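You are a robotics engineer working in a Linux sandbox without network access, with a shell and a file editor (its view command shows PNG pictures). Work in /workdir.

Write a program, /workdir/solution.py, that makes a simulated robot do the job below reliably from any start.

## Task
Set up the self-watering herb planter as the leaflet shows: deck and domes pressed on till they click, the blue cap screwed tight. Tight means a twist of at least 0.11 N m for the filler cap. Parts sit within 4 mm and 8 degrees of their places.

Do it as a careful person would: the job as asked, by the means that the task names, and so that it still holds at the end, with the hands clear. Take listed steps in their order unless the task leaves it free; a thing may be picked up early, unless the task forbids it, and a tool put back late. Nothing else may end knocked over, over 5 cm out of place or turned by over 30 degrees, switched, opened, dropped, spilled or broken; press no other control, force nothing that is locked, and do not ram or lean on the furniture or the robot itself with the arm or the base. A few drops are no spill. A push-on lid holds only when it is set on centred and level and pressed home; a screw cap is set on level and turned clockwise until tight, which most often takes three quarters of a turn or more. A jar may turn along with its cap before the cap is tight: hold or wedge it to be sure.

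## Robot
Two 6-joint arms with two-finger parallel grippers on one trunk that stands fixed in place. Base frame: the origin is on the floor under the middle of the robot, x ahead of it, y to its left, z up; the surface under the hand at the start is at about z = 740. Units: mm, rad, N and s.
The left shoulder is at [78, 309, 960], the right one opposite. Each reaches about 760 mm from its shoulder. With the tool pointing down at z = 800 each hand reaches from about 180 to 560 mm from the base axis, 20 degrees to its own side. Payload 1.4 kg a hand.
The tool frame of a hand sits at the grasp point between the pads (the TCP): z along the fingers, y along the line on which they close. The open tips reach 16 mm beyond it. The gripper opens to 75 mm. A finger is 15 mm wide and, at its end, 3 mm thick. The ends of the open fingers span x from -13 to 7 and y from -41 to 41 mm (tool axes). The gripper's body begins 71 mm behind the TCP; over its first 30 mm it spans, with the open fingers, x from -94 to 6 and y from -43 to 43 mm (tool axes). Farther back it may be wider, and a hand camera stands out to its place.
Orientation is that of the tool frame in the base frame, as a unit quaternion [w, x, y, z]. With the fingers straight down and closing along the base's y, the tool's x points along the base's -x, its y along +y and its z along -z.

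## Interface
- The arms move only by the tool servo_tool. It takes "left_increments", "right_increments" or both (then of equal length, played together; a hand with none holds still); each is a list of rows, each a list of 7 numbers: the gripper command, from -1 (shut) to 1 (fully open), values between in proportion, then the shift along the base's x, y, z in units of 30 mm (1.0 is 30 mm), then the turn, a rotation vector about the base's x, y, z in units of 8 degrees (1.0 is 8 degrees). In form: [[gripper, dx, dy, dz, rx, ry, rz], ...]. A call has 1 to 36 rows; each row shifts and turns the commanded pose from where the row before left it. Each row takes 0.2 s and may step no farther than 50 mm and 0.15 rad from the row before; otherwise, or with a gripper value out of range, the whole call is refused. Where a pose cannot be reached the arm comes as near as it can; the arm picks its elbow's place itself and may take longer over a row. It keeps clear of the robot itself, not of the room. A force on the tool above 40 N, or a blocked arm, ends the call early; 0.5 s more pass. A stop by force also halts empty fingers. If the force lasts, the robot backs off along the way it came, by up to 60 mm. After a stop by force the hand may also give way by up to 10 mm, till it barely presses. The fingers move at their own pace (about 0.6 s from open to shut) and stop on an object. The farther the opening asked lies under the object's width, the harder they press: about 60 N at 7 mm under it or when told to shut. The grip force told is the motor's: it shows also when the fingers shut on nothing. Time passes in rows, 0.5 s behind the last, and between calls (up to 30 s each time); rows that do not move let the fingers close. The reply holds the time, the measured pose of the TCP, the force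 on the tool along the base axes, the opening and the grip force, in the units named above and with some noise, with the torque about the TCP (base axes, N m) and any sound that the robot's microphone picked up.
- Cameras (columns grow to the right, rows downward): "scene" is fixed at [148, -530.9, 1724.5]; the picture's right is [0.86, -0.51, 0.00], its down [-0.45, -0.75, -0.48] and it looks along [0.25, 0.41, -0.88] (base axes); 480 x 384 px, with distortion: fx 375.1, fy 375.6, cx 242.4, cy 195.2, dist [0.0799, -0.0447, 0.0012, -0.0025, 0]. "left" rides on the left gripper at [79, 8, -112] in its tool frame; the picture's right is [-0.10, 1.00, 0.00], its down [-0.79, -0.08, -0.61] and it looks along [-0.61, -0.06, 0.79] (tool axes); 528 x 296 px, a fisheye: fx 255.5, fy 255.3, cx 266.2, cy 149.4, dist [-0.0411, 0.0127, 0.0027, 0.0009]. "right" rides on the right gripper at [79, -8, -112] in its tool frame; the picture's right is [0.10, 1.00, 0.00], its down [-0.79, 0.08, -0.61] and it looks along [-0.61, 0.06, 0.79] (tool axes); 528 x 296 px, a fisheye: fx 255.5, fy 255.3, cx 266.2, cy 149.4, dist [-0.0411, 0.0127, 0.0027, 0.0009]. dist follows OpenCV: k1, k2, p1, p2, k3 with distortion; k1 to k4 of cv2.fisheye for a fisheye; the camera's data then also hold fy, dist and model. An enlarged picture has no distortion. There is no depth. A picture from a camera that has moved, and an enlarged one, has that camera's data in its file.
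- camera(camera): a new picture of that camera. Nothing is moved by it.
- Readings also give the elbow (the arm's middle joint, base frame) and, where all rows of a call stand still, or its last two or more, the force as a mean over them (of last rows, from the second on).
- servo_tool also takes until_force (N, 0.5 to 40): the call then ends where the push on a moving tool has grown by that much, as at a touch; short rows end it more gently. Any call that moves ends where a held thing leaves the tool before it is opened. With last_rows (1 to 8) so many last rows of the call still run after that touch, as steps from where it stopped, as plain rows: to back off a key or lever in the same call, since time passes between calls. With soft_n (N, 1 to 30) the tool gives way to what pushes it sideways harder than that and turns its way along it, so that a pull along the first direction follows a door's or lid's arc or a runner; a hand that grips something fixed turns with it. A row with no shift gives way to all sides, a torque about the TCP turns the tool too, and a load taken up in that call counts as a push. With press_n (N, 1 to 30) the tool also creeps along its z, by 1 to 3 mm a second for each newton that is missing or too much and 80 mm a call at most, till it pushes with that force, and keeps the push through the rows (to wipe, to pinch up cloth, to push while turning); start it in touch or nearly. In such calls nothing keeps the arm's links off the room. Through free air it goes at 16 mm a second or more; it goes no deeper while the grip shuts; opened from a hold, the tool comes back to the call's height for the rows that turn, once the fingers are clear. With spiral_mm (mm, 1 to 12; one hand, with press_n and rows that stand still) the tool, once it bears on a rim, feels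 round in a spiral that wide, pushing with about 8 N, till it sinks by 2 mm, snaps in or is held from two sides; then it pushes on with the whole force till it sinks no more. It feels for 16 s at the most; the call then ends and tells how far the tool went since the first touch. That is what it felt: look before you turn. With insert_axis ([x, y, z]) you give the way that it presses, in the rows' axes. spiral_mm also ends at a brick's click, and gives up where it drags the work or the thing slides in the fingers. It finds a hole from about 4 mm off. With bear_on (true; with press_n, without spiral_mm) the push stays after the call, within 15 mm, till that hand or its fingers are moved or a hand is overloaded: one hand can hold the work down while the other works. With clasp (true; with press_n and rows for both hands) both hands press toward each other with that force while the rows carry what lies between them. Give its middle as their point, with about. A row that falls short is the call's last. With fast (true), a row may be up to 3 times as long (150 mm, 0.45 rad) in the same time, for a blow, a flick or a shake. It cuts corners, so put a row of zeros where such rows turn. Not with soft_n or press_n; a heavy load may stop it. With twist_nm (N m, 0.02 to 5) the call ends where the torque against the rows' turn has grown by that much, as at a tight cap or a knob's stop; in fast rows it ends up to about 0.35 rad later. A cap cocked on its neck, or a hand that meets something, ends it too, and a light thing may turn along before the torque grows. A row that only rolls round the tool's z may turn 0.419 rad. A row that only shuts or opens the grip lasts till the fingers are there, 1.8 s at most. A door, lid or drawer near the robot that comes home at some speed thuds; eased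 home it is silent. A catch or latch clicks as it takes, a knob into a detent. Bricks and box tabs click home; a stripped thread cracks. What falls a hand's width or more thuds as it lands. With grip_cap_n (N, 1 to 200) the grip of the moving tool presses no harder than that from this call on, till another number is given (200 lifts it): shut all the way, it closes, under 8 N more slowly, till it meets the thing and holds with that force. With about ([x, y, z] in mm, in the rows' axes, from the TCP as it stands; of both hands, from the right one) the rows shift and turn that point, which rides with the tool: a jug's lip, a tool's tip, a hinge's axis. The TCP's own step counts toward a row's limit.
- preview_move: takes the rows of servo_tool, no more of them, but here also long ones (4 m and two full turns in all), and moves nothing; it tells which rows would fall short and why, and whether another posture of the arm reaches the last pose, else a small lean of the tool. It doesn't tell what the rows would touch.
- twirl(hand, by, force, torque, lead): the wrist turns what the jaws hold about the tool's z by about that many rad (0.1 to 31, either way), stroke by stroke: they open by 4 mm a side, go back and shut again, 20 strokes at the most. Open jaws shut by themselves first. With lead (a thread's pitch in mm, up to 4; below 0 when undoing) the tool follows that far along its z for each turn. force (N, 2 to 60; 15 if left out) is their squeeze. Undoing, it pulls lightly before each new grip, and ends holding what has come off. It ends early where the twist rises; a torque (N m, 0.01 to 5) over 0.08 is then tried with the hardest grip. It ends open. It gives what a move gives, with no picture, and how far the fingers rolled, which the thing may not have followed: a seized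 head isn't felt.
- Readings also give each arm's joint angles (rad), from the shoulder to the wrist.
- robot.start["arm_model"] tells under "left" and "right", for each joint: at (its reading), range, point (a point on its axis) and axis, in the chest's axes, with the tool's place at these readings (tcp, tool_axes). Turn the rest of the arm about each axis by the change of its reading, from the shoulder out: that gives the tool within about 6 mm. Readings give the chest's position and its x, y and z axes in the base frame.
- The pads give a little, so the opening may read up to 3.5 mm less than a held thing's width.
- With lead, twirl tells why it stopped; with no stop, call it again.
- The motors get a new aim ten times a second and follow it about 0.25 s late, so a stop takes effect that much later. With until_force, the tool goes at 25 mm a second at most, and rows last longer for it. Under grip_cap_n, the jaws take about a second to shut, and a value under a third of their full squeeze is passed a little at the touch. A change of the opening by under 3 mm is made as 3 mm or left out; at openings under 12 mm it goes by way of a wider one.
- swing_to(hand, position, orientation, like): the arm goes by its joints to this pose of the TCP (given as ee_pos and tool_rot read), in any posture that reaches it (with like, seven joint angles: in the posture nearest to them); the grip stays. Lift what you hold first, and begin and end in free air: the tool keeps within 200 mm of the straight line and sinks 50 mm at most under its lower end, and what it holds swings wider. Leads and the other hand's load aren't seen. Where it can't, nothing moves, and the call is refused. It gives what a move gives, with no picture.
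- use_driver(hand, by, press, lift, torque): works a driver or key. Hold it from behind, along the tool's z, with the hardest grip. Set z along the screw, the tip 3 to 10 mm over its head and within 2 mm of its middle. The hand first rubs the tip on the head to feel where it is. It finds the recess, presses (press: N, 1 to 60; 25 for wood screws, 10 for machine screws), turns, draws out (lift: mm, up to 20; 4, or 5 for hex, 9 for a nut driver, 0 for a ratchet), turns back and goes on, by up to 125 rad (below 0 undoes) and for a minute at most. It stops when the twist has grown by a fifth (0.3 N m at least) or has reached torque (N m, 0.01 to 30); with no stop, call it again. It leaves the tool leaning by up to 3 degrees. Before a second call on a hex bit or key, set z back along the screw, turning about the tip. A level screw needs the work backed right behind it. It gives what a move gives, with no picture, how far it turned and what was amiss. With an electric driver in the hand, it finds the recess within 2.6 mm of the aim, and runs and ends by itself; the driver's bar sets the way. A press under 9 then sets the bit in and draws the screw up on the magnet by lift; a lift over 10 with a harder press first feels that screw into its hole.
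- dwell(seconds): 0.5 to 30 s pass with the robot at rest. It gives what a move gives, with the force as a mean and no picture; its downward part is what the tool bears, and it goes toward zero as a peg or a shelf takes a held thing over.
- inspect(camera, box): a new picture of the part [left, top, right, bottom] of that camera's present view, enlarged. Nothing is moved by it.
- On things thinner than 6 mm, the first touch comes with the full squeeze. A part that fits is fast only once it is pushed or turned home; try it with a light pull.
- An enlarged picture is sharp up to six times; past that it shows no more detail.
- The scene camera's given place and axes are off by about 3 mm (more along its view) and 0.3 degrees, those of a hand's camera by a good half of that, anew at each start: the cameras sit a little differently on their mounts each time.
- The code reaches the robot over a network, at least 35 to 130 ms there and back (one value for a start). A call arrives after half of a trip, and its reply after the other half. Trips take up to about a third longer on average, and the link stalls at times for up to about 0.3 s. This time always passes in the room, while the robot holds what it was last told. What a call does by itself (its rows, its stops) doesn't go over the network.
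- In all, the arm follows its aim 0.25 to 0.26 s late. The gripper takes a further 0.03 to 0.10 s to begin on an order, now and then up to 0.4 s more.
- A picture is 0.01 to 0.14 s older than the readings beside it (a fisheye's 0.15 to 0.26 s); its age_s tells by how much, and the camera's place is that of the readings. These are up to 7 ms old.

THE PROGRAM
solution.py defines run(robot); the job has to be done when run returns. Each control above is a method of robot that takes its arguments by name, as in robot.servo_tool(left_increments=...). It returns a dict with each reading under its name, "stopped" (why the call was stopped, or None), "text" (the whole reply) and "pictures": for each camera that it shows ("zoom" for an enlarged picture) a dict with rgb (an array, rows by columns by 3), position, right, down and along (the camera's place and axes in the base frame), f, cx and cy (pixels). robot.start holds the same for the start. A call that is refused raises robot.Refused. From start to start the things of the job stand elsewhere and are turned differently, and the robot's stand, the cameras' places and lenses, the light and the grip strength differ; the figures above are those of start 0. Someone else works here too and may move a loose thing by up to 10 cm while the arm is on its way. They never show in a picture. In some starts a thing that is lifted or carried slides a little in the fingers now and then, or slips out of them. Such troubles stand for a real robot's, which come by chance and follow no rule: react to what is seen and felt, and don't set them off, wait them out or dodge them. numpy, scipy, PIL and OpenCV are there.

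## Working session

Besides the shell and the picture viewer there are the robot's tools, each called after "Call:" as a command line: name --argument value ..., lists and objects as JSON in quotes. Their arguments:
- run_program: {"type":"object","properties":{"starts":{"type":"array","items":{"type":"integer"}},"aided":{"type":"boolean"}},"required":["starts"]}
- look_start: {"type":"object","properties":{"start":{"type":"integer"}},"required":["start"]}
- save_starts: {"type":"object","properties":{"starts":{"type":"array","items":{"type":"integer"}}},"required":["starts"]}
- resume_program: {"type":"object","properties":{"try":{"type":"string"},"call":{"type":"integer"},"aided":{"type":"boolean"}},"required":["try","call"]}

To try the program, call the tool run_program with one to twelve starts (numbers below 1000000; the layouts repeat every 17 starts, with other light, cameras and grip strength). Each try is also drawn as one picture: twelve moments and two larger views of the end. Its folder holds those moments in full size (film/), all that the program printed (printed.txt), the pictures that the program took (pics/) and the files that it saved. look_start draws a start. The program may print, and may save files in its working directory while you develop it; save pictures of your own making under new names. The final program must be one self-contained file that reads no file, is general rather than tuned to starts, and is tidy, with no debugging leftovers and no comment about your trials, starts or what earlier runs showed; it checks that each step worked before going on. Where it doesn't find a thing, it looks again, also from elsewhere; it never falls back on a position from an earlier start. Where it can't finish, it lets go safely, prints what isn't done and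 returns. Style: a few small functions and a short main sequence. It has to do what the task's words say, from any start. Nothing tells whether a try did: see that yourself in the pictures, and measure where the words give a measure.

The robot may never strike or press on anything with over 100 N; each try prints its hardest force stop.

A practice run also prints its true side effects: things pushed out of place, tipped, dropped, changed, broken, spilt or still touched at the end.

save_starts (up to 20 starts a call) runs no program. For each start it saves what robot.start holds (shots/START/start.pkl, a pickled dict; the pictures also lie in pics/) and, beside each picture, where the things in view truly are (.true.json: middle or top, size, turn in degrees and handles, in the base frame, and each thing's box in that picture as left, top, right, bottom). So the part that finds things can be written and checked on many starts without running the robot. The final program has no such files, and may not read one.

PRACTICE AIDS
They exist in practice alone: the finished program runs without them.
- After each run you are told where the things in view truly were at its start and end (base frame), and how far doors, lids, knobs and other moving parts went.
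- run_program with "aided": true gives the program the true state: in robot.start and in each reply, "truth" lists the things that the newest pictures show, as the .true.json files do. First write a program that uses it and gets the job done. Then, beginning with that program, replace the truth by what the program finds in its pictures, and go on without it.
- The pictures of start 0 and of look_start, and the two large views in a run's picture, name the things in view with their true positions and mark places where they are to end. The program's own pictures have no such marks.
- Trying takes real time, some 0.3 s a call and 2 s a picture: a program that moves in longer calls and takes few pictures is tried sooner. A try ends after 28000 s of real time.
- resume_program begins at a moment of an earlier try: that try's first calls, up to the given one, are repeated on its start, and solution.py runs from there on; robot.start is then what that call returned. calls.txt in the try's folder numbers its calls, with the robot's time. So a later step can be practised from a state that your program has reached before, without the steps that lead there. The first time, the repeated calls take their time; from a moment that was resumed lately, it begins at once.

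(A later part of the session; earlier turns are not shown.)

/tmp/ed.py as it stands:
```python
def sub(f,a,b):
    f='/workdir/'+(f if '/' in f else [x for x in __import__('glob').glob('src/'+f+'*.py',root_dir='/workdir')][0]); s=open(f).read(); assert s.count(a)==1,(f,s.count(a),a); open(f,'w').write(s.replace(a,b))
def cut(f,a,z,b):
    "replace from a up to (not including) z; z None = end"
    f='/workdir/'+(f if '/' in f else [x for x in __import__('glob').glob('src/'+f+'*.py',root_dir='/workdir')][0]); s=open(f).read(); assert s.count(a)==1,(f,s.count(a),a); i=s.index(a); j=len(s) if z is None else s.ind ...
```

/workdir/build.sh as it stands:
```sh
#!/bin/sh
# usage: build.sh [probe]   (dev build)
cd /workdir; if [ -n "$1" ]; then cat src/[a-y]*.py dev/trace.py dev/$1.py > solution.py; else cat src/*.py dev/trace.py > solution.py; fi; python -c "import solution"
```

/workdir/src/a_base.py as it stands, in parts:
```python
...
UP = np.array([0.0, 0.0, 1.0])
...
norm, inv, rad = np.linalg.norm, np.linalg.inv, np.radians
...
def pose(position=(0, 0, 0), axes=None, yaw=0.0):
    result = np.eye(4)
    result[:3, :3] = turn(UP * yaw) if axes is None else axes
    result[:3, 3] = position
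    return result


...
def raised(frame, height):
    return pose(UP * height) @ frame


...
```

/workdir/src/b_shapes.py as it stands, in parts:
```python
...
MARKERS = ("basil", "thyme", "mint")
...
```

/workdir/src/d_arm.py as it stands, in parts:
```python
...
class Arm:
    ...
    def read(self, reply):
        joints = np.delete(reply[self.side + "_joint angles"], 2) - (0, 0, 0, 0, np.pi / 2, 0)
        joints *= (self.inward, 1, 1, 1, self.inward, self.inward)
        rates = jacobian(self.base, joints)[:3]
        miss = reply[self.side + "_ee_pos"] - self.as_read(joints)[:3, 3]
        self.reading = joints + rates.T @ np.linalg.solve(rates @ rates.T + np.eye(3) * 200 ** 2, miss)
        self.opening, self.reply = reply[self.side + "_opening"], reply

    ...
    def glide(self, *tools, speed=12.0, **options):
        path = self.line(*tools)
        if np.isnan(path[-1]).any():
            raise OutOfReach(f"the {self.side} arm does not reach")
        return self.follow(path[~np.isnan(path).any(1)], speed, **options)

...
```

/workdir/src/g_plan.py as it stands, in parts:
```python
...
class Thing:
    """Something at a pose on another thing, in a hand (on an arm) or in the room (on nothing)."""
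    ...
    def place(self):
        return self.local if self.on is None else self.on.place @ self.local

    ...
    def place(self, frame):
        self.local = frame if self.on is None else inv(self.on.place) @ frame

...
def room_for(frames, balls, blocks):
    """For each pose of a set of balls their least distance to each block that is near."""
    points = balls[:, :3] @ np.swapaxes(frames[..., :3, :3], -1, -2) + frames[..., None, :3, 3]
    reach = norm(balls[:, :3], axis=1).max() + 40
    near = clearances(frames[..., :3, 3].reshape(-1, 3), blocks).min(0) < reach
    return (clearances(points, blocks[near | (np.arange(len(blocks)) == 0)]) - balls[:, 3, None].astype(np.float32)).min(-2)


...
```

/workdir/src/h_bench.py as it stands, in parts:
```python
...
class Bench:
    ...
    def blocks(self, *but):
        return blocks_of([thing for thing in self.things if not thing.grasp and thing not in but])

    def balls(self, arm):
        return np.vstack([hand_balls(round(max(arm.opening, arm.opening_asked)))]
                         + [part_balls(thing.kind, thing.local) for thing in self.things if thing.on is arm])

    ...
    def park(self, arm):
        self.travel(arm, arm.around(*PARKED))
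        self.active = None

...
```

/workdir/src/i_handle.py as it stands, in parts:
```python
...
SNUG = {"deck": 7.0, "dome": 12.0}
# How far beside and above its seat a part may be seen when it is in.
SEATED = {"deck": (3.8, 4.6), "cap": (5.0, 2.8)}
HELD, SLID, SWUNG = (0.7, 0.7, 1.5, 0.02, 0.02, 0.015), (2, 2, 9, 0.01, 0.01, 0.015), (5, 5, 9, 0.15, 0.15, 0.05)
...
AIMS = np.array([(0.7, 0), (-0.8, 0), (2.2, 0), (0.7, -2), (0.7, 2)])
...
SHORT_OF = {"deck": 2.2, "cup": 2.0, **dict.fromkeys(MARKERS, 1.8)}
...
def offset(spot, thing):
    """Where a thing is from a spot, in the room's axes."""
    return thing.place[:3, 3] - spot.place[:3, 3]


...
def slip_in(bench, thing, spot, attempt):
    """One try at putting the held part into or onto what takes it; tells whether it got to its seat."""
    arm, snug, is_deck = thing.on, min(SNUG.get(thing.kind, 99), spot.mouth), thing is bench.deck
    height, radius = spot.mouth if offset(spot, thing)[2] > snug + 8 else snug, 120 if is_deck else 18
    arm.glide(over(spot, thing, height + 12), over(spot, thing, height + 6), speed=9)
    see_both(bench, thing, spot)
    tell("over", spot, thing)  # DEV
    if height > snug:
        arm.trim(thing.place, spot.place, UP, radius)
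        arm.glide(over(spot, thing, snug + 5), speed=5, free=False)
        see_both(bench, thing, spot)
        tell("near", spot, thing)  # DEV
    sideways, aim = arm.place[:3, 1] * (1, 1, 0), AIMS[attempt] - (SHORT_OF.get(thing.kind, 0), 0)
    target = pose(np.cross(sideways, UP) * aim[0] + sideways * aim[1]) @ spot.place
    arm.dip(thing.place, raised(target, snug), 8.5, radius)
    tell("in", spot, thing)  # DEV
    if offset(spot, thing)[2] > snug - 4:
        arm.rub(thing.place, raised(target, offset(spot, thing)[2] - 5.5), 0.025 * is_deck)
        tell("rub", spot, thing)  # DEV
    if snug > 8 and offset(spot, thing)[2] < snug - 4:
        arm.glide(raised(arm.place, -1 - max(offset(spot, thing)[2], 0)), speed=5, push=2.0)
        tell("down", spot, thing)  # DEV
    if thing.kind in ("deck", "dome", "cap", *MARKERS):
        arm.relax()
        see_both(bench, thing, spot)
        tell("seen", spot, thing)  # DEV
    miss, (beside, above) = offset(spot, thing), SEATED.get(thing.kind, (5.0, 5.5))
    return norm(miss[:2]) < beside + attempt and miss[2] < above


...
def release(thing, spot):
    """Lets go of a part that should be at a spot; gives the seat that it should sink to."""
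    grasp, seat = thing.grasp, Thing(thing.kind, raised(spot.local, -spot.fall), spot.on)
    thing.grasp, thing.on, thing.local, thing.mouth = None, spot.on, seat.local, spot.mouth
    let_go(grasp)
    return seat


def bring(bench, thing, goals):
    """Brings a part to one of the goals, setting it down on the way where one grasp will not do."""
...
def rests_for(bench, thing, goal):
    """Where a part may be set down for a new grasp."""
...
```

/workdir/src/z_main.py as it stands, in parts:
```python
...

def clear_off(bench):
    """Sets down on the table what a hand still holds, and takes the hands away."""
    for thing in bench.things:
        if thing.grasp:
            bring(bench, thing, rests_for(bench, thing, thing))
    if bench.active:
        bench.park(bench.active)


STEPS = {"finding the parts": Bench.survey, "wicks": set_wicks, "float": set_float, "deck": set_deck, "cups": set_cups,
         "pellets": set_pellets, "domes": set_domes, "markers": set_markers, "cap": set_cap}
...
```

View /workdir/m.png

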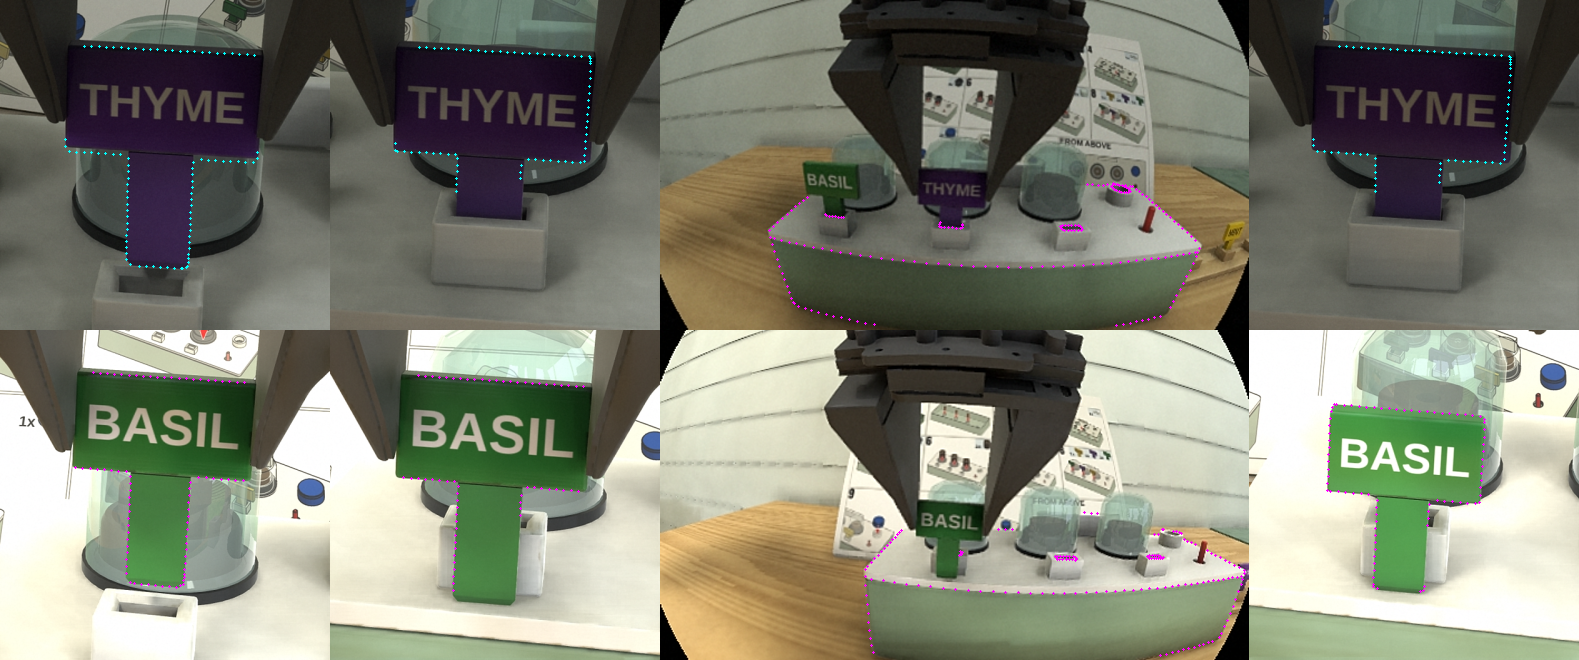

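```bash
cd /workdir && python - <<'E'
exec(open('/tmp/ed.py').read())
sub('i','''# How far beside and above its seat a part may be seen when it is in.
SEATED = {"deck": (3.8, 4.6), "cap": (5.0, 2.8)}''','''# Where a part may be seen when it is in: how far beyond its seat (small ones look farther off), beside that, and above.
SEATED = {"deck": (0, 3.8, 4.6), "cap": (1.5, 4.5, 2.8), **dict.fromkeys(MARKERS, (2, 4.5, 5.5))}''')
sub('i','''    sideways, aim = arm.place[:3, 1] * (1, 1, 0), AIMS[attempt] - (SHORT_OF.get(thing.kind, 0), 0)
    target = pose(np.cross(sideways, UP) * aim[0] + sideways * aim[1]) @ spot.place
''','''    outward, aim = np.cross(arm.place[:3, 1], UP), AIMS[attempt] - (SHORT_OF.get(thing.kind, 0), 0)
    target = pose(outward * aim[0] + np.cross(UP, outward) * aim[1]) @ spot.place
''')
sub('i','''    miss, (beside, above) = offset(spot, thing), SEATED.get(thing.kind, (5.0, 5.5))
    return norm(miss[:2]) < beside + attempt and miss[2] < above''','''    beyond, beside, above = SEATED.get(thing.kind, (0, 5.0, 5.5))
    miss = offset(spot, thing) - beyond * outward
    return norm(miss[:2]) < beside + 0.6 * attempt and miss[2] < above''')
cut('z','def clear_off','STEPS = {','''def set_down(bench, thing):
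    """Lowers a held part till it or the hand is about to touch something, and lets go."""
    arm = thing.on
    tools = np.array([raised(arm.place, -depth) for depth in range(0, 400, 3)])
    with suppress(Trouble):
        arm.glide(tools[(room_for(tools, bench.balls(arm), bench.blocks()).min(1) < 1).argmax()], speed=6, free=False)
    release(thing, Thing(thing.kind, thing.place))


def clear_off(bench):
    """Sets down what a hand still holds, on a free place if it can, and takes the hands away."""
    for thing in bench.things:
        if thing.grasp:
            with suppress(Trouble):
                bring(bench, thing, rests_for(bench, thing, thing))
        if thing.grasp:
            set_down(bench, thing)
    if bench.active:
        bench.park(bench.active)


''')
E
./build.sh; cat dev/sim.py | head -80; cat /tmp/simall.sh
```

```text
# smoke test with an ideal arm and no vision; usage: sim.py layouts...
exec(open('/workdir/dev/off.py').read()); exec(open('/workdir/src/z_main.py').read())
import time,os,traceback; os.chdir('/tmp')
class Fake:
    class Refused(Exception): pass
    def __init__(s): s.start=FR.start; s.t=0; s.arms={}; s.calls=0
    def servo_tool(s,**k):
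        side='left' if 'left_increments' in k else 'right'; a=s.arms[side]; rows=k[side+'_increments']; s.t+=.2*len(rows)+.6; s.calls+=1
        assert 1<=len(rows)<=36 and np.isfinite(rows).all()
        for r in rows:
            a.T=pose(a.T[:3,3]+np.array(r[1:4])*30,turn(np.array(r[4:])*rad(8))@a.T[:3,:3]); c=solve_joints(a.base,a.T)
            if np.isnan(c).any() or (c<LOW-.1).any() or (c>HIGH+.1).any(): plog('   !! command out of reach',c)
            else: a.q=np.clip(a.q,c-FRICTION,c+FRICTION)
        return s.reply(side,rows[-1][0])
    def swing_to(s,hand,position,orientation,like):
        a=s.arms[hand]; a.T=pose(position,Rotation.from_quat(np.roll(orientation,-1)).as_matrix()); s.t+=.8; s.calls+=1; return s.reply(hand,a.opening_asked/37.5-1)
    def reply(s,side,g):
        a=s.arms[side]; q=a.q*(a.inward,1,1,1,a.inward,a.inward)+(0,0,0,0,np.pi/2,0)
        return {side+'_joint angles':np.insert(q,2,0),side+'_ee_pos':a.as_read(a.q)[:3,3],side+'_opening':max((g+1)*37.5,s.width),side+'_gripper_force':0,side+'_ft_force':0,side+'_moment':np.zeros(3),'text':'heard: snap' if s.click else '','stopped':None,'time':s.t}
_take,_bear=close_on,Arm.bear
def close_on(b,t,g,f): R.width=g.width-1; return _take(b,t,g,f)
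def bear(a,f): 
    q=a.q; R.click=True; x=_bear(a,f); R.click=False; a.q=q; a.T=a.aim=a.as_read(q); a.reading=q; return x
Arm.bear=bear
class V: pass
_stroke=stroke
def stroke(c,g,s): _stroke(c,g,s); c.local[2,3]=max(c.local[2,3]-2,TOP); return s
_let=let_go
def let_go(g): R.width=0; _let(g)
def keep(*a): pass
_slip=slip_in
def slip_in(*a): _slip(*a); return True
def look(b,arm,at=None): v=V(); v.camera=arm.camera; R.pics+=1; return v
Bench.look=look; Bench.sight=lambda *a,**k:True
def survey(b):
    for a in b.arms: b.park(a)
    T=[Thing(k,p) for k,p in truth(S)]; X=pickle.load(open('/workdir/dev/extra.pkl','rb')).get(S%17,[]) if os.path.exists('/workdir/dev/extra.pkl') else []
    for k,p in X+[('dome',(330,520)),('dome',(560,470)),('dome',(430,620)),('cap',(620,-300)),('wick',(400,-400)),('cup',(300,400)),('pellet',(450,450))]:
        if sum(t.kind==k for t in T)<COUNTS.get(k,0) and all(norm(t.place[:2,3]-p)>25 for t in T): T.append(Thing(k,pose((*p,TABLE))))
    d={t.kind:t for t in T}; b.trough,b.deck=d['trough'],d['deck']; b.deck_home=b.deck.place
    for m in MARKERS: d[m].mouth=14.; T.append(Thing('rack',pose(-8*UP),d[m]))
    b.things+=T+[Thing('holder',pose((366,b.deck.place[1,3]-275,TABLE),yaw=np.pi/2))]; b.table=(GRID[...,0]>245)&(GRID[...,1]>-500)&(GRID[...,1]<700)
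    if 'tweak' in globals(): tweak(b)
STEPS[list(STEPS)[0]]=survey
for S in map(int,sys.argv[1:]):
    R=Fake(); R.width=0; R.click=False; R.pics=0; LOG.clear(); TR.clear(); t0=time.time()
    _init=Arm.__init__
    def init(a,r,side,so): _init(a,r,side,so); a.T=a.aim; a.q=a.reading; R.arms[side]=a
    Arm.__init__=init
    try: run(R)
    except Exception: traceback.print_exc()
    Arm.__init__=_init
    o=''
    for l in LOG:
        if l.startswith('=='):
            m=re.match(r'== (\w+) .*(left|right) (-?\d+) (\S+)(?: to .* (\S+))?',l); c=float((m[5] or m[4]).split('/')[0]); o+=' '+m[4]*(m[1]=='screw'); o+=f' {m[1][:2]}{m[2][0].upper()}{m[3]}'+(f'({c:.1f})' if c>3 else '')
        if l.startswith(('   way','   !!','REACH','   stock')): o+=' '+l.strip().replace('stock ','')[:24]
    print(S,o,'| t',round(R.t),'calls',R.calls,'pics',R.pics,'cpu',round(time.time()-t0),flush=True)
cd /workdir; export OMP_NUM_THREADS=1; nproc >/dev/null; echo "$@" | tr ' ' '\n' | xargs -P $(nproc) -I{} python dev/sim.py {} 2>&1 | sed 's/  */ /g' | grep -v -e 'TROUBLE set_cap' | sort -n
```

```bash
cd /workdir && sed -i "s/^Bench.look=look;/Bench.shown=lambda *a:1; Bench.look=look;/" dev/sim.py && timeout 570 sh /tmp/simall.sh 2 3 4 10 15 16 0 1 9 5 7 8 | cut -c1-520
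```

```text
 File "/workdir/dev/sim.py", line 50, in <module>
 File "/workdir/dev/sim.py", line 50, in <module>
 File "/workdir/dev/sim.py", line 50, in <module>
 File "/workdir/dev/sim.py", line 50, in <module>
 File "/workdir/dev/sim.py", line 50, in <module>
 File "/workdir/dev/sim.py", line 50, in <module>
 File "/workdir/dev/sim.py", line 50, in <module>
 File "/workdir/dev/sim.py", line 50, in <module>
 File "/workdir/dev/sim.py", line 50, in <module>
 File "/workdir/dev/sim.py", line 50, in <module>
 File "/workdir/dev/sim.py", line 50, in <module>
 File "/workdir/dev/sim.py", line 50, in <module>
 File "/workdir/src/g_plan.py", line 208, in strain
 File "/workdir/src/g_plan.py", line 208, in strain
 File "/workdir/src/g_plan.py", line 208, in strain
 File "/workdir/src/g_plan.py", line 208, in strain
 File "/workdir/src/g_plan.py", line 208, in strain
 File "/workdir/src/g_plan.py", line 208, in strain
 File "/workdir/src/g_plan.py", line 208, in strain
 File "/workdir/src/g_plan.py", line 208, in strain
 File "/workdir/src/g_plan.py", line 208, in strain
 File "/workdir/src/g_plan.py", line 208, in strain
 File "/workdir/src/g_plan.py", line 208, in strain
 File "/workdir/src/g_plan.py", line 208, in strain
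 File "/workdir/src/g_plan.py", line 225, in best_turns
 File "/workdir/src/g_plan.py", line 225, in best_turns
 File "/workdir/src/g_plan.py", line 225, in best_turns
 File "/workdir/src/g_plan.py", line 225, in best_turns
 File "/workdir/src/g_plan.py", line 225, in best_turns
 File "/workdir/src/g_plan.py", line 225, in best_turns
 File "/workdir/src/g_plan.py", line 225, in best_turns
 File "/workdir/src/g_plan.py", line 225, in best_turns
 File "/workdir/src/g_plan.py", line 225, in best_turns
 File "/workdir/src/g_plan.py", line 225, in best_turns
 File "/workdir/src/g_plan.py", line 225, in best_turns
 File "/workdir/src/g_plan.py", line 225, in best_turns
 File "/workdir/src/g_plan.py", line 253, in next_move
 File "/workdir/src/g_plan.py", line 253, in next_move
 File "/workdir/src/g_plan.py", line 253, in next_move
 File "/workdir/src/g_plan.py", line 253, in next_move
 File "/workdir/src/g_plan.py", line 253, in next_move
 File "/workdir/src/g_plan.py", line 253, in next_move
 File "/workdir/src/g_plan.py", line 253, in next_move
 File "/workdir/src/g_plan.py", line 253, in next_move
 File "/workdir/src/g_plan.py", line 253, in next_move
 File "/workdir/src/g_plan.py", line 253, in next_move
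 File "/workdir/src/g_plan.py", line 253, in next_move
 File "/workdir/src/g_plan.py", line 253, in next_move
 File "/workdir/src/i_handle.py", line 216, in bring
 File "/workdir/src/i_handle.py", line 216, in bring
 File "/workdir/src/i_handle.py", line 216, in bring
 File "/workdir/src/i_handle.py", line 216, in bring
 File "/workdir/src/i_handle.py", line 216, in bring
 File "/workdir/src/i_handle.py", line 216, in bring
 File "/workdir/src/i_handle.py", line 216, in bring
 File "/workdir/src/i_handle.py", line 216, in bring
 File "/workdir/src/i_handle.py", line 216, in bring
 File "/workdir/src/i_handle.py", line 216, in bring
 File "/workdir/src/i_handle.py", line 216, in bring
 File "/workdir/src/i_handle.py", line 216, in bring
 File "<string>", line 12, in fit
 File "<string>", line 12, in fit
 File "<string>", line 12, in fit
 File "<string>", line 12, in fit
 File "<string>", line 12, in fit
 File "<string>", line 12, in fit
 File "<string>", line 12, in fit
 File "<string>", line 12, in fit
 File "<string>", line 12, in fit
 File "<string>", line 12, in fit
 File "<string>", line 12, in fit
 File "<string>", line 12, in fit
 File "<string>", line 122, in run
 File "<string>", line 122, in run
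 File "<string>", line 122, in run
 File "<string>", line 122, in run
 File "<string>", line 122, in run
 File "<string>", line 122, in run
 File "<string>", line 122, in run
 File "<string>", line 122, in run
 File "<string>", line 122, in run
 File "<string>", line 122, in run
 File "<string>", line 122, in run
 File "<string>", line 122, in run
 File "<string>", line 46, in set_wicks
 File "<string>", line 46, in set_wicks
 File "<string>", line 46, in set_wicks
 File "<string>", line 46, in set_wicks
 File "<string>", line 46, in set_wicks
 File "<string>", line 46, in set_wicks
 File "<string>", line 46, in set_wicks
 File "<string>", line 46, in set_wicks
 File "<string>", line 46, in set_wicks
 File "<string>", line 46, in set_wicks
 File "<string>", line 46, in set_wicks
 File "<string>", line 46, in set_wicks
 File "<string>", line 67, in guarded
 File "<string>", line 67, in guarded
 File "<string>", line 67, in guarded
 File "<string>", line 67, in guarded
 File "<string>", line 67, in guarded
 File "<string>", line 67, in guarded
 File "<string>", line 67, in guarded
 File "<string>", line 67, in guarded
 File "<string>", line 67, in guarded
 File "<string>", line 67, in guarded
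 File "<string>", line 67, in guarded
 File "<string>", line 67, in guarded
 ^^^^^^^^^^^^^^^^^^^^^^^^^^^^^^^^^^^^^^^^^^^^^^^^^^^^^^
 ^^^^^^^^^^^^^^^^^^^^^^^^^^^^^^^^^^^^^^^^^^^^^^^^^^^^^^
 ^^^^^^^^^^^^^^^^^^^^^^^^^^^^^^^^^^^^^^^^^^^^^^^^^^^^^^
 ^^^^^^^^^^^^^^^^^^^^^^^^^^^^^^^^^^^^^^^^^^^^^^^^^^^^^^
 ^^^^^^^^^^^^^^^^^^^^^^^^^^^^^^^^^^^^^^^^^^^^^^^^^^^^^^
 ^^^^^^^^^^^^^^^^^^^^^^^^^^^^^^^^^^^^^^^^^^^^^^^^^^^^^^
 ^^^^^^^^^^^^^^^^^^^^^^^^^^^^^^^^^^^^^^^^^^^^^^^^^^^^^^
 ^^^^^^^^^^^^^^^^^^^^^^^^^^^^^^^^^^^^^^^^^^^^^^^^^^^^^^
 ^^^^^^^^^^^^^^^^^^^^^^^^^^^^^^^^^^^^^^^^^^^^^^^^^^^^^^
 ^^^^^^^^^^^^^^^^^^^^^^^^^^^^^^^^^^^^^^^^^^^^^^^^^^^^^^
 ^^^^^^^^^^^^^^^^^^^^^^^^^^^^^^^^^^^^^^^^^^^^^^^^^^^^^^
 ^^^^^^^^^^^^^^^^^^^^^^^^^^^^^^^^^^^^^^^^^^^^^^^^^^^^^^
 costs = np.array([grasp.strain(spot.aimed_at @ turns, spot.mouth, taking, blocks) for grasp in grasps])
 costs = np.array([grasp.strain(spot.aimed_at @ turns, spot.mouth, taking, blocks) for grasp in grasps])
 costs = np.array([grasp.strain(spot.aimed_at @ turns, spot.mouth, taking, blocks) for grasp in grasps])
 costs = np.array([grasp.strain(spot.aimed_at @ turns, spot.mouth, taking, blocks) for grasp in grasps])
 costs = np.array([grasp.strain(spot.aimed_at @ turns, spot.mouth, taking, blocks) for grasp in grasps])
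 costs = np.array([grasp.strain(spot.aimed_at @ turns, spot.mouth, taking, blocks) for grasp in grasps])
 costs = np.array([grasp.strain(spot.aimed_at @ turns, spot.mouth, taking, blocks) for grasp in grasps])
 costs = np.array([grasp.strain(spot.aimed_at @ turns, spot.mouth, taking, blocks) for grasp in grasps])
 costs = np.array([grasp.strain(spot.aimed_at @ turns, spot.mouth, taking, blocks) for grasp in grasps])
 costs = np.array([grasp.strain(spot.aimed_at @ turns, spot.mouth, taking, blocks) for grasp in grasps])
 costs = np.array([grasp.strain(spot.aimed_at @ turns, spot.mouth, taking, blocks) for grasp in grasps])
 costs = np.array([grasp.strain(spot.aimed_at @ turns, spot.mouth, taking, blocks) for grasp in grasps])
 costs, turns = best_turns(grasps, thing, blocks, True)
 costs, turns = best_turns(grasps, thing, blocks, True)
 costs, turns = best_turns(grasps, thing, blocks, True)
 costs, turns = best_turns(grasps, thing, blocks, True)
 costs, turns = best_turns(grasps, thing, blocks, True)
 costs, turns = best_turns(grasps, thing, blocks, True)
 costs, turns = best_turns(grasps, thing, blocks, True)
 costs, turns = best_turns(grasps, thing, blocks, True)
 costs, turns = best_turns(grasps, thing, blocks, True)
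 costs, turns = best_turns(grasps, thing, blocks, True)
 costs, turns = best_turns(grasps, thing, blocks, True)
 costs, turns = best_turns(grasps, thing, blocks, True)
 delta = np.subtract(stop, start, dtype=type(dt))
 delta = np.subtract(stop, start, dtype=type(dt))
 delta = np.subtract(stop, start, dtype=type(dt))
 delta = np.subtract(stop, start, dtype=type(dt))
 delta = np.subtract(stop, start, dtype=type(dt))
 delta = np.subtract(stop, start, dtype=type(dt))
 delta = np.subtract(stop, start, dtype=type(dt))
 delta = np.subtract(stop, start, dtype=type(dt))
 delta = np.subtract(stop, start, dtype=type(dt))
 delta = np.subtract(stop, start, dtype=type(dt))
 delta = np.subtract(stop, start, dtype=type(dt))
 delta = np.subtract(stop, start, dtype=type(dt))
 grasp, spot = next_move(bench.arms, thing, goals, rests_for(bench, thing, goals[0]), bench.blocks(thing), shun,
 grasp, spot = next_move(bench.arms, thing, goals, rests_for(bench, thing, goals[0]), bench.blocks(thing), shun,
 grasp, spot = next_move(bench.arms, thing, goals, rests_for(bench, thing, goals[0]), bench.blocks(thing), shun,
 grasp, spot = next_move(bench.arms, thing, goals, rests_for(bench, thing, goals[0]), bench.blocks(thing), shun,
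 grasp, spot = next_move(bench.arms, thing, goals, rests_for(bench, thing, goals[0]), bench.blocks(thing), shun,
 grasp, spot = next_move(bench.arms, thing, goals, rests_for(bench, thing, goals[0]), bench.blocks(thing), shun,
 grasp, spot = next_move(bench.arms, thing, goals, rests_for(bench, thing, goals[0]), bench.blocks(thing), shun,
 grasp, spot = next_move(bench.arms, thing, goals, rests_for(bench, thing, goals[0]), bench.blocks(thing), shun,
 grasp, spot = next_move(bench.arms, thing, goals, rests_for(bench, thing, goals[0]), bench.blocks(thing), shun,
 grasp, spot = next_move(bench.arms, thing, goals, rests_for(bench, thing, goals[0]), bench.blocks(thing), shun,
 grasp, spot = next_move(bench.arms, thing, goals, rests_for(bench, thing, goals[0]), bench.blocks(thing), shun,
 grasp, spot = next_move(bench.arms, thing, goals, rests_for(bench, thing, goals[0]), bench.blocks(thing), shun,
 partial(bench.chance.uniform, 0, max(attempt - 1, 0)))
 partial(bench.chance.uniform, 0, max(attempt - 1, 0)))
 partial(bench.chance.uniform, 0, max(attempt - 1, 0)))
 partial(bench.chance.uniform, 0, max(attempt - 1, 0)))
 partial(bench.chance.uniform, 0, max(attempt - 1, 0)))
 partial(bench.chance.uniform, 0, max(attempt - 1, 0)))
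 partial(bench.chance.uniform, 0, max(attempt - 1, 0)))
 partial(bench.chance.uniform, 0, max(attempt - 1, 0)))
 partial(bench.chance.uniform, 0, max(attempt - 1, 0)))
 partial(bench.chance.uniform, 0, max(attempt - 1, 0)))
 partial(bench.chance.uniform, 0, max(attempt - 1, 0)))
 partial(bench.chance.uniform, 0, max(attempt - 1, 0)))
 sights = np.linspace((stages[[1, 3]] @ self.arm.mount)[:, fine, :3, 3], tools[fine, :3, 3], 16)
 sights = np.linspace((stages[[1, 3]] @ self.arm.mount)[:, fine, :3, 3], tools[fine, :3, 3], 16)
 sights = np.linspace((stages[[1, 3]] @ self.arm.mount)[:, fine, :3, 3], tools[fine, :3, 3], 16)
 sights = np.linspace((stages[[1, 3]] @ self.arm.mount)[:, fine, :3, 3], tools[fine, :3, 3], 16)
 sights = np.linspace((stages[[1, 3]] @ self.arm.mount)[:, fine, :3, 3], tools[fine, :3, 3], 16)
 sights = np.linspace((stages[[1, 3]] @ self.arm.mount)[:, fine, :3, 3], tools[fine, :3, 3], 16)
 sights = np.linspace((stages[[1, 3]] @ self.arm.mount)[:, fine, :3, 3], tools[fine, :3, 3], 16)
 sights = np.linspace((stages[[1, 3]] @ self.arm.mount)[:, fine, :3, 3], tools[fine, :3, 3], 16)
 sights = np.linspace((stages[[1, 3]] @ self.arm.mount)[:, fine, :3, 3], tools[fine, :3, 3], 16)
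 sights = np.linspace((stages[[1, 3]] @ self.arm.mount)[:, fine, :3, 3], tools[fine, :3, 3], 16)
 sights = np.linspace((stages[[1, 3]] @ self.arm.mount)[:, fine, :3, 3], tools[fine, :3, 3], 16)
 sights = np.linspace((stages[[1, 3]] @ self.arm.mount)[:, fine, :3, 3], tools[fine, :3, 3], 16)
 try: run(R)
 try: run(R)
 try: run(R)
 try: run(R)
 try: run(R)
 try: run(R)
 try: run(R)
 try: run(R)
 try: run(R)
 try: run(R)
 try: run(R)
 try: run(R)
 ~~~^^^
 ~~~^^^
 ~~~^^^
 ~~~^^^
 ~~~^^^
 ~~~^^^
 ~~~^^^
 ~~~^^^
 ~~~^^^
 ~~~^^^
 ~~~^^^
 ~~~^^^
 ~~~~~~~~~^^^^^^^^^^^^^^^^^^^^^^^^^^^^^^^^^^^^^^^^^^^^^^^^^^^^^^^^^^^^^^^^^^^^^^^^^^^^^^^^^^^^^^^^
 ~~~~~~~~~^^^^^^^^^^^^^^^^^^^^^^^^^^^^^^^^^^^^^^^^^^^^^^^^^^^^^^^^^^^^^^^^^^^^^^^^^^^^^^^^^^^^^^^^
 ~~~~~~~~~^^^^^^^^^^^^^^^^^^^^^^^^^^^^^^^^^^^^^^^^^^^^^^^^^^^^^^^^^^^^^^^^^^^^^^^^^^^^^^^^^^^^^^^^
 ~~~~~~~~~^^^^^^^^^^^^^^^^^^^^^^^^^^^^^^^^^^^^^^^^^^^^^^^^^^^^^^^^^^^^^^^^^^^^^^^^^^^^^^^^^^^^^^^^
 ~~~~~~~~~^^^^^^^^^^^^^^^^^^^^^^^^^^^^^^^^^^^^^^^^^^^^^^^^^^^^^^^^^^^^^^^^^^^^^^^^^^^^^^^^^^^^^^^^
 ~~~~~~~~~^^^^^^^^^^^^^^^^^^^^^^^^^^^^^^^^^^^^^^^^^^^^^^^^^^^^^^^^^^^^^^^^^^^^^^^^^^^^^^^^^^^^^^^^
 ~~~~~~~~~^^^^^^^^^^^^^^^^^^^^^^^^^^^^^^^^^^^^^^^^^^^^^^^^^^^^^^^^^^^^^^^^^^^^^^^^^^^^^^^^^^^^^^^^
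 ~~~~~~~~~^^^^^^^^^^^^^^^^^^^^^^^^^^^^^^^^^^^^^^^^^^^^^^^^^^^^^^^^^^^^^^^^^^^^^^^^^^^^^^^^^^^^^^^^
 ~~~~~~~~~^^^^^^^^^^^^^^^^^^^^^^^^^^^^^^^^^^^^^^^^^^^^^^^^^^^^^^^^^^^^^^^^^^^^^^^^^^^^^^^^^^^^^^^^
 ~~~~~~~~~^^^^^^^^^^^^^^^^^^^^^^^^^^^^^^^^^^^^^^^^^^^^^^^^^^^^^^^^^^^^^^^^^^^^^^^^^^^^^^^^^^^^^^^^
 ~~~~~~~~~^^^^^^^^^^^^^^^^^^^^^^^^^^^^^^^^^^^^^^^^^^^^^^^^^^^^^^^^^^^^^^^^^^^^^^^^^^^^^^^^^^^^^^^^
 ~~~~~~~~~^^^^^^^^^^^^^^^^^^^^^^^^^^^^^^^^^^^^^^^^^^^^^^^^^^^^^^^^^^^^^^^^^^^^^^^^^^^^^^^^^^^^^^^^
 ~~~~~~~~~~^^^^^^^^^^^^^^^^^^^^^^^^^^^^^
 ~~~~~~~~~~^^^^^^^^^^^^^^^^^^^^^^^^^^^^^
 ~~~~~~~~~~^^^^^^^^^^^^^^^^^^^^^^^^^^^^^
 ~~~~~~~~~~^^^^^^^^^^^^^^^^^^^^^^^^^^^^^
 ~~~~~~~~~~^^^^^^^^^^^^^^^^^^^^^^^^^^^^^
 ~~~~~~~~~~^^^^^^^^^^^^^^^^^^^^^^^^^^^^^
 ~~~~~~~~~~^^^^^^^^^^^^^^^^^^^^^^^^^^^^^
 ~~~~~~~~~~^^^^^^^^^^^^^^^^^^^^^^^^^^^^^
 ~~~~~~~~~~^^^^^^^^^^^^^^^^^^^^^^^^^^^^^
 ~~~~~~~~~~^^^^^^^^^^^^^^^^^^^^^^^^^^^^^
 ~~~~~~~~~~^^^^^^^^^^^^^^^^^^^^^^^^^^^^^
 ~~~~~~~~~~^^^^^^^^^^^^^^^^^^^^^^^^^^^^^
 ~~~~~~~~~~~~^^^^^^^^^^^^^^^^^^^^^^^^^^^^^^^^^^^^^^^^^^^^^^^^^^^
 ~~~~~~~~~~~~^^^^^^^^^^^^^^^^^^^^^^^^^^^^^^^^^^^^^^^^^^^^^^^^^^^
 ~~~~~~~~~~~~^^^^^^^^^^^^^^^^^^^^^^^^^^^^^^^^^^^^^^^^^^^^^^^^^^^
 ~~~~~~~~~~~~^^^^^^^^^^^^^^^^^^^^^^^^^^^^^^^^^^^^^^^^^^^^^^^^^^^
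 ~~~~~~~~~~~~^^^^^^^^^^^^^^^^^^^^^^^^^^^^^^^^^^^^^^^^^^^^^^^^^^^
 ~~~~~~~~~~~~^^^^^^^^^^^^^^^^^^^^^^^^^^^^^^^^^^^^^^^^^^^^^^^^^^^
 ~~~~~~~~~~~~^^^^^^^^^^^^^^^^^^^^^^^^^^^^^^^^^^^^^^^^^^^^^^^^^^^
 ~~~~~~~~~~~~^^^^^^^^^^^^^^^^^^^^^^^^^^^^^^^^^^^^^^^^^^^^^^^^^^^
 ~~~~~~~~~~~~^^^^^^^^^^^^^^^^^^^^^^^^^^^^^^^^^^^^^^^^^^^^^^^^^^^
 ~~~~~~~~~~~~^^^^^^^^^^^^^^^^^^^^^^^^^^^^^^^^^^^^^^^^^^^^^^^^^^^
 ~~~~~~~~~~~~^^^^^^^^^^^^^^^^^^^^^^^^^^^^^^^^^^^^^^^^^^^^^^^^^^^
 ~~~~~~~~~~~~^^^^^^^^^^^^^^^^^^^^^^^^^^^^^^^^^^^^^^^^^^^^^^^^^^^
0 | t 8 calls 4 pics 0 cpu 0
Traceback (most recent call last):
Traceback (most recent call last):
Traceback (most recent call last):
Traceback (most recent call last):
Traceback (most recent call last):
Traceback (most recent call last):
Traceback (most recent call last):
Traceback (most recent call last):
Traceback (most recent call last):
Traceback (most recent call last):
Traceback (most recent call last):
Traceback (most recent call last):
ValueError: operands could not be broadcast together with shapes (3,3) (3,2,3) 
ValueError: operands could not be broadcast together with shapes (3,3) (3,2,3) 
ValueError: operands could not be broadcast together with shapes (3,3) (3,2,3) 
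ValueError: operands could not be broadcast together with shapes (3,3) (3,2,3) 
ValueError: operands could not be broadcast together with shapes (4,3) (4,2,3) 
ValueError: operands could not be broadcast together with shapes (4,3) (4,2,3) 
ValueError: operands could not be broadcast together with shapes (4,3) (4,2,3) 
ValueError: operands could not be broadcast together with shapes (6,3) (6,2,3) 
ValueError: operands could not be broadcast together with shapes (6,3) (6,2,3) 
ValueError: operands could not be broadcast together with shapes (7,3) (7,2,3) 
ValueError: operands could not be broadcast together with shapes (7,3) (7,2,3) 
ValueError: operands could not be broadcast together with shapes (8,3) (8,2,3) 
1 | t 8 calls 4 pics 0 cpu 0
2 | t 8 calls 4 pics 0 cpu 0
3 | t 8 calls 4 pics 0 cpu 0
4 | t 8 calls 4 pics 0 cpu 0
5 | t 8 calls 4 pics 0 cpu 0
7 | t 8 calls 4 pics 0 cpu 0
8 | t 8 calls 4 pics 0 cpu 0
9 | t 8 calls 4 pics 0 cpu 0
10 | t 8 calls 4 pics 0 cpu 0
15 | t 8 calls 4 pics 0 cpu 0
16 | t 8 calls 4 pics 0 cpu 0
```

```bash
cd /workdir && python - <<'E'
exec(open('/tmp/ed.py').read())
sub('g',"(stages[[1, 3]] @ self.arm.mount)[:, fine, :3, 3]","(stages[1::2, fine] @ self.arm.mount)[..., :3, 3]")
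E
sed -i 's/| sort -n$/| sort -n -s | awk "!s[\\$0]++" | tail -40/' /tmp/simall.sh; ./build.sh; timeout 570 sh /tmp/simall.sh 2 3 4 10 15 16 0 1 9 5 7 8 | cut -c1-520
```

```text
Traceback (most recent call last):
 File "/workdir/dev/sim.py", line 50, in <module>
 try: run(R)
 ~~~^^^
 File "<string>", line 122, in run
 File "<string>", line 67, in guarded
 File "<string>", line 83, in set_cap
 File "<string>", line 10, in fit
 File "/workdir/src/h_bench.py", line 173, in find
 if self.discover_oblong(view, thing) if thing.kind in OBLONGS else self.discover(arm, view, thing):
 ~~~~~~~~~~~~~^^^^^^^^^^^^^^^^^^
 File "/workdir/src/h_bench.py", line 197, in discover
 score = evidence(view, kind, FLAT_BULK if kind in MARKERS else BULK[kind], floors)
 File "/workdir/src/f_parts.py", line 42, in evidence
 middles, mask, wood = at_height(GRID, floor + (low + high) / 2), view.mask(kind), view.mask("wood")
 ^^^^^^^^^
AttributeError: 'V' object has no attribute 'mask'
0 wiR35(3.3) wiL28 wiR35 wiR28 flR28 deL0 deL20 prL28 cuL28 cuL28 cuL35 peL28 peL35 peL35 doL28 prL28 doL28 prL28 doL35 prR35 baR35(3.1) baL28 thR35(3.1) thL28 miR35 caR28 1.8/80/False scR35 | t 931 calls 421 pics 238 cpu 21
1 wiR10 wiL20 wiR57(6.6) wiL20 wiR28 flR20 deL20 prL20 cuL28 cuL28 cuL35 peL28 peL28 peL35 doL20 prL20 doL28 prL28 doL35 prR28 baR28 baL28 thR41 miR28 caR28 2.1/80/False scR35 | t 903 calls 405 pics 229 cpu 25
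2 wiR35 wiR10 wiL20 wiL35 flL28 deL0 deL20 prL20 cuL28 cuL41(3.6) cuL20 peL35 peL28 peL41 doL28 prL28 doL-30(3.4) way -2.7 prL20 doL28 prL20 miR47(4.6) miL41 thL47(4.0) baR47 caR28(4.5) caL20 1.7/100/True scL20 | t 940 calls 411 pics 232 cpu 48
3 wiR28 wiR28 wiL28 flR0 flL28 deL0(5.0) deL-15(4.0) way -8.5 deL20 prL20 cuL35 cuL35 cuL28 peL28 peL35 peL57(5.2) peL28 doL28 prR28 doL35 prR20 doL28 prL20 miR52(3.6) thR41 baR28 caR47(3.3) 1.7/100/False scL28 | t 955 calls 418 pics 226 cpu 29
4 wiR20 wiL28 wiR35 flL35 deL0(3.1) way -1.8 deL10 prL20 cuR35 cuL28 cuL20 peL35 peL47 peL-15 doL35 prR20 doL28 prL28 doL28 prL20 miR52(3.8) thR41(3.1) baR35 caR47(3.4) 1.7/100/False scL28 | t 886 calls 380 pics 209 cpu 33
5 wiL35 wiR35 wiR41(3.8) flR20 deL0 deL28 prR35 cuL35 cuL35 way -2.3 cuL0 cuR35 peL47 peL41 peL35 doL47 prR35 doL41 prL35 doL35 prL35 baR28(3.3) baL35 thR41(3.1) miR28 caR28 2.3/80/False scR47 | t 929 calls 418 pics 226 cpu 28
7 wiL28 wiR35 wiR28 flR20 deL20 prL28 cuL35 cuL35 cuL35 peL35 peL35 peL41 way -1.1 doL35 prL28 doL35 prL35 doL41 prR28 baR41(3.6) baL28 thR47 miR41 caR28 1.9/80/False scR35 | t 836 calls 374 pics 215 cpu 17
8 wiR35 wiR47(3.9) wiR28 wiR20 flR20 deR0 deR20 prR20 cuL28 cuL35 cuL0 cuR28 peL28 peR35 peL47 doL41 prL28 doL35 prR28 doL0 doR28 prR28 baR35 thR28 miR20 caR28 2.4/60/False scR35 | t 913 calls 417 pics 229 cpu 37
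9 wiR35 wiR28 wiR20 flR10 deR0 deR20 prR20 cuL28 cuL57(4.5) cuR28 cuL0 cuR28 peL41 peL35 peL35 doL47 prR20 doL35 prR28 doL28 prL28 baR35 thR28 miR20 caR28 2.1/80/False scR35 | t 905 calls 408 pics 221 cpu 21
10 wiR28 wiL20 wiR35 wiR28 flR20 behind pellet 2.8 38.3 peL41(4.5) behind pellet 1.5 5.2 peL35(3.1) deL10 deL20 prL20 cuL20 cuL28 cuL28 peL20 peL28 peL28 doL28 prL20 doL28 prL20 doL35 prL28 baR28 baL28 thR35 miR28 caR28 2.2/80/False scR41 | t 952 calls 430 pics 239 cpu 32
15 wiR28 wiR35 wiR20 flR10 behind pellet 1.1 9.6 peR35 deR10 prR20 cuL28 cuL35 cuL0 cuR20 peL35 peL28 peR20 doL35 prR28 doL28 prL28 doL0 doR20 prR20 baR28 thR20 miR20 caR28 2.0/80/True scR20 | t 884 calls 400 pics 222 cpu 31
16 wiR35 wiR35 wiR28 flR20 deL20 prR28 cuL28 cuL35 cuL35 peL28 peR35 peL57(4.9) peL35 doL28 prL28 doL41 prR28 doL35 prL35 baR41 thR28 miR20 | t 699 calls 317 pics 182 cpu 15
```

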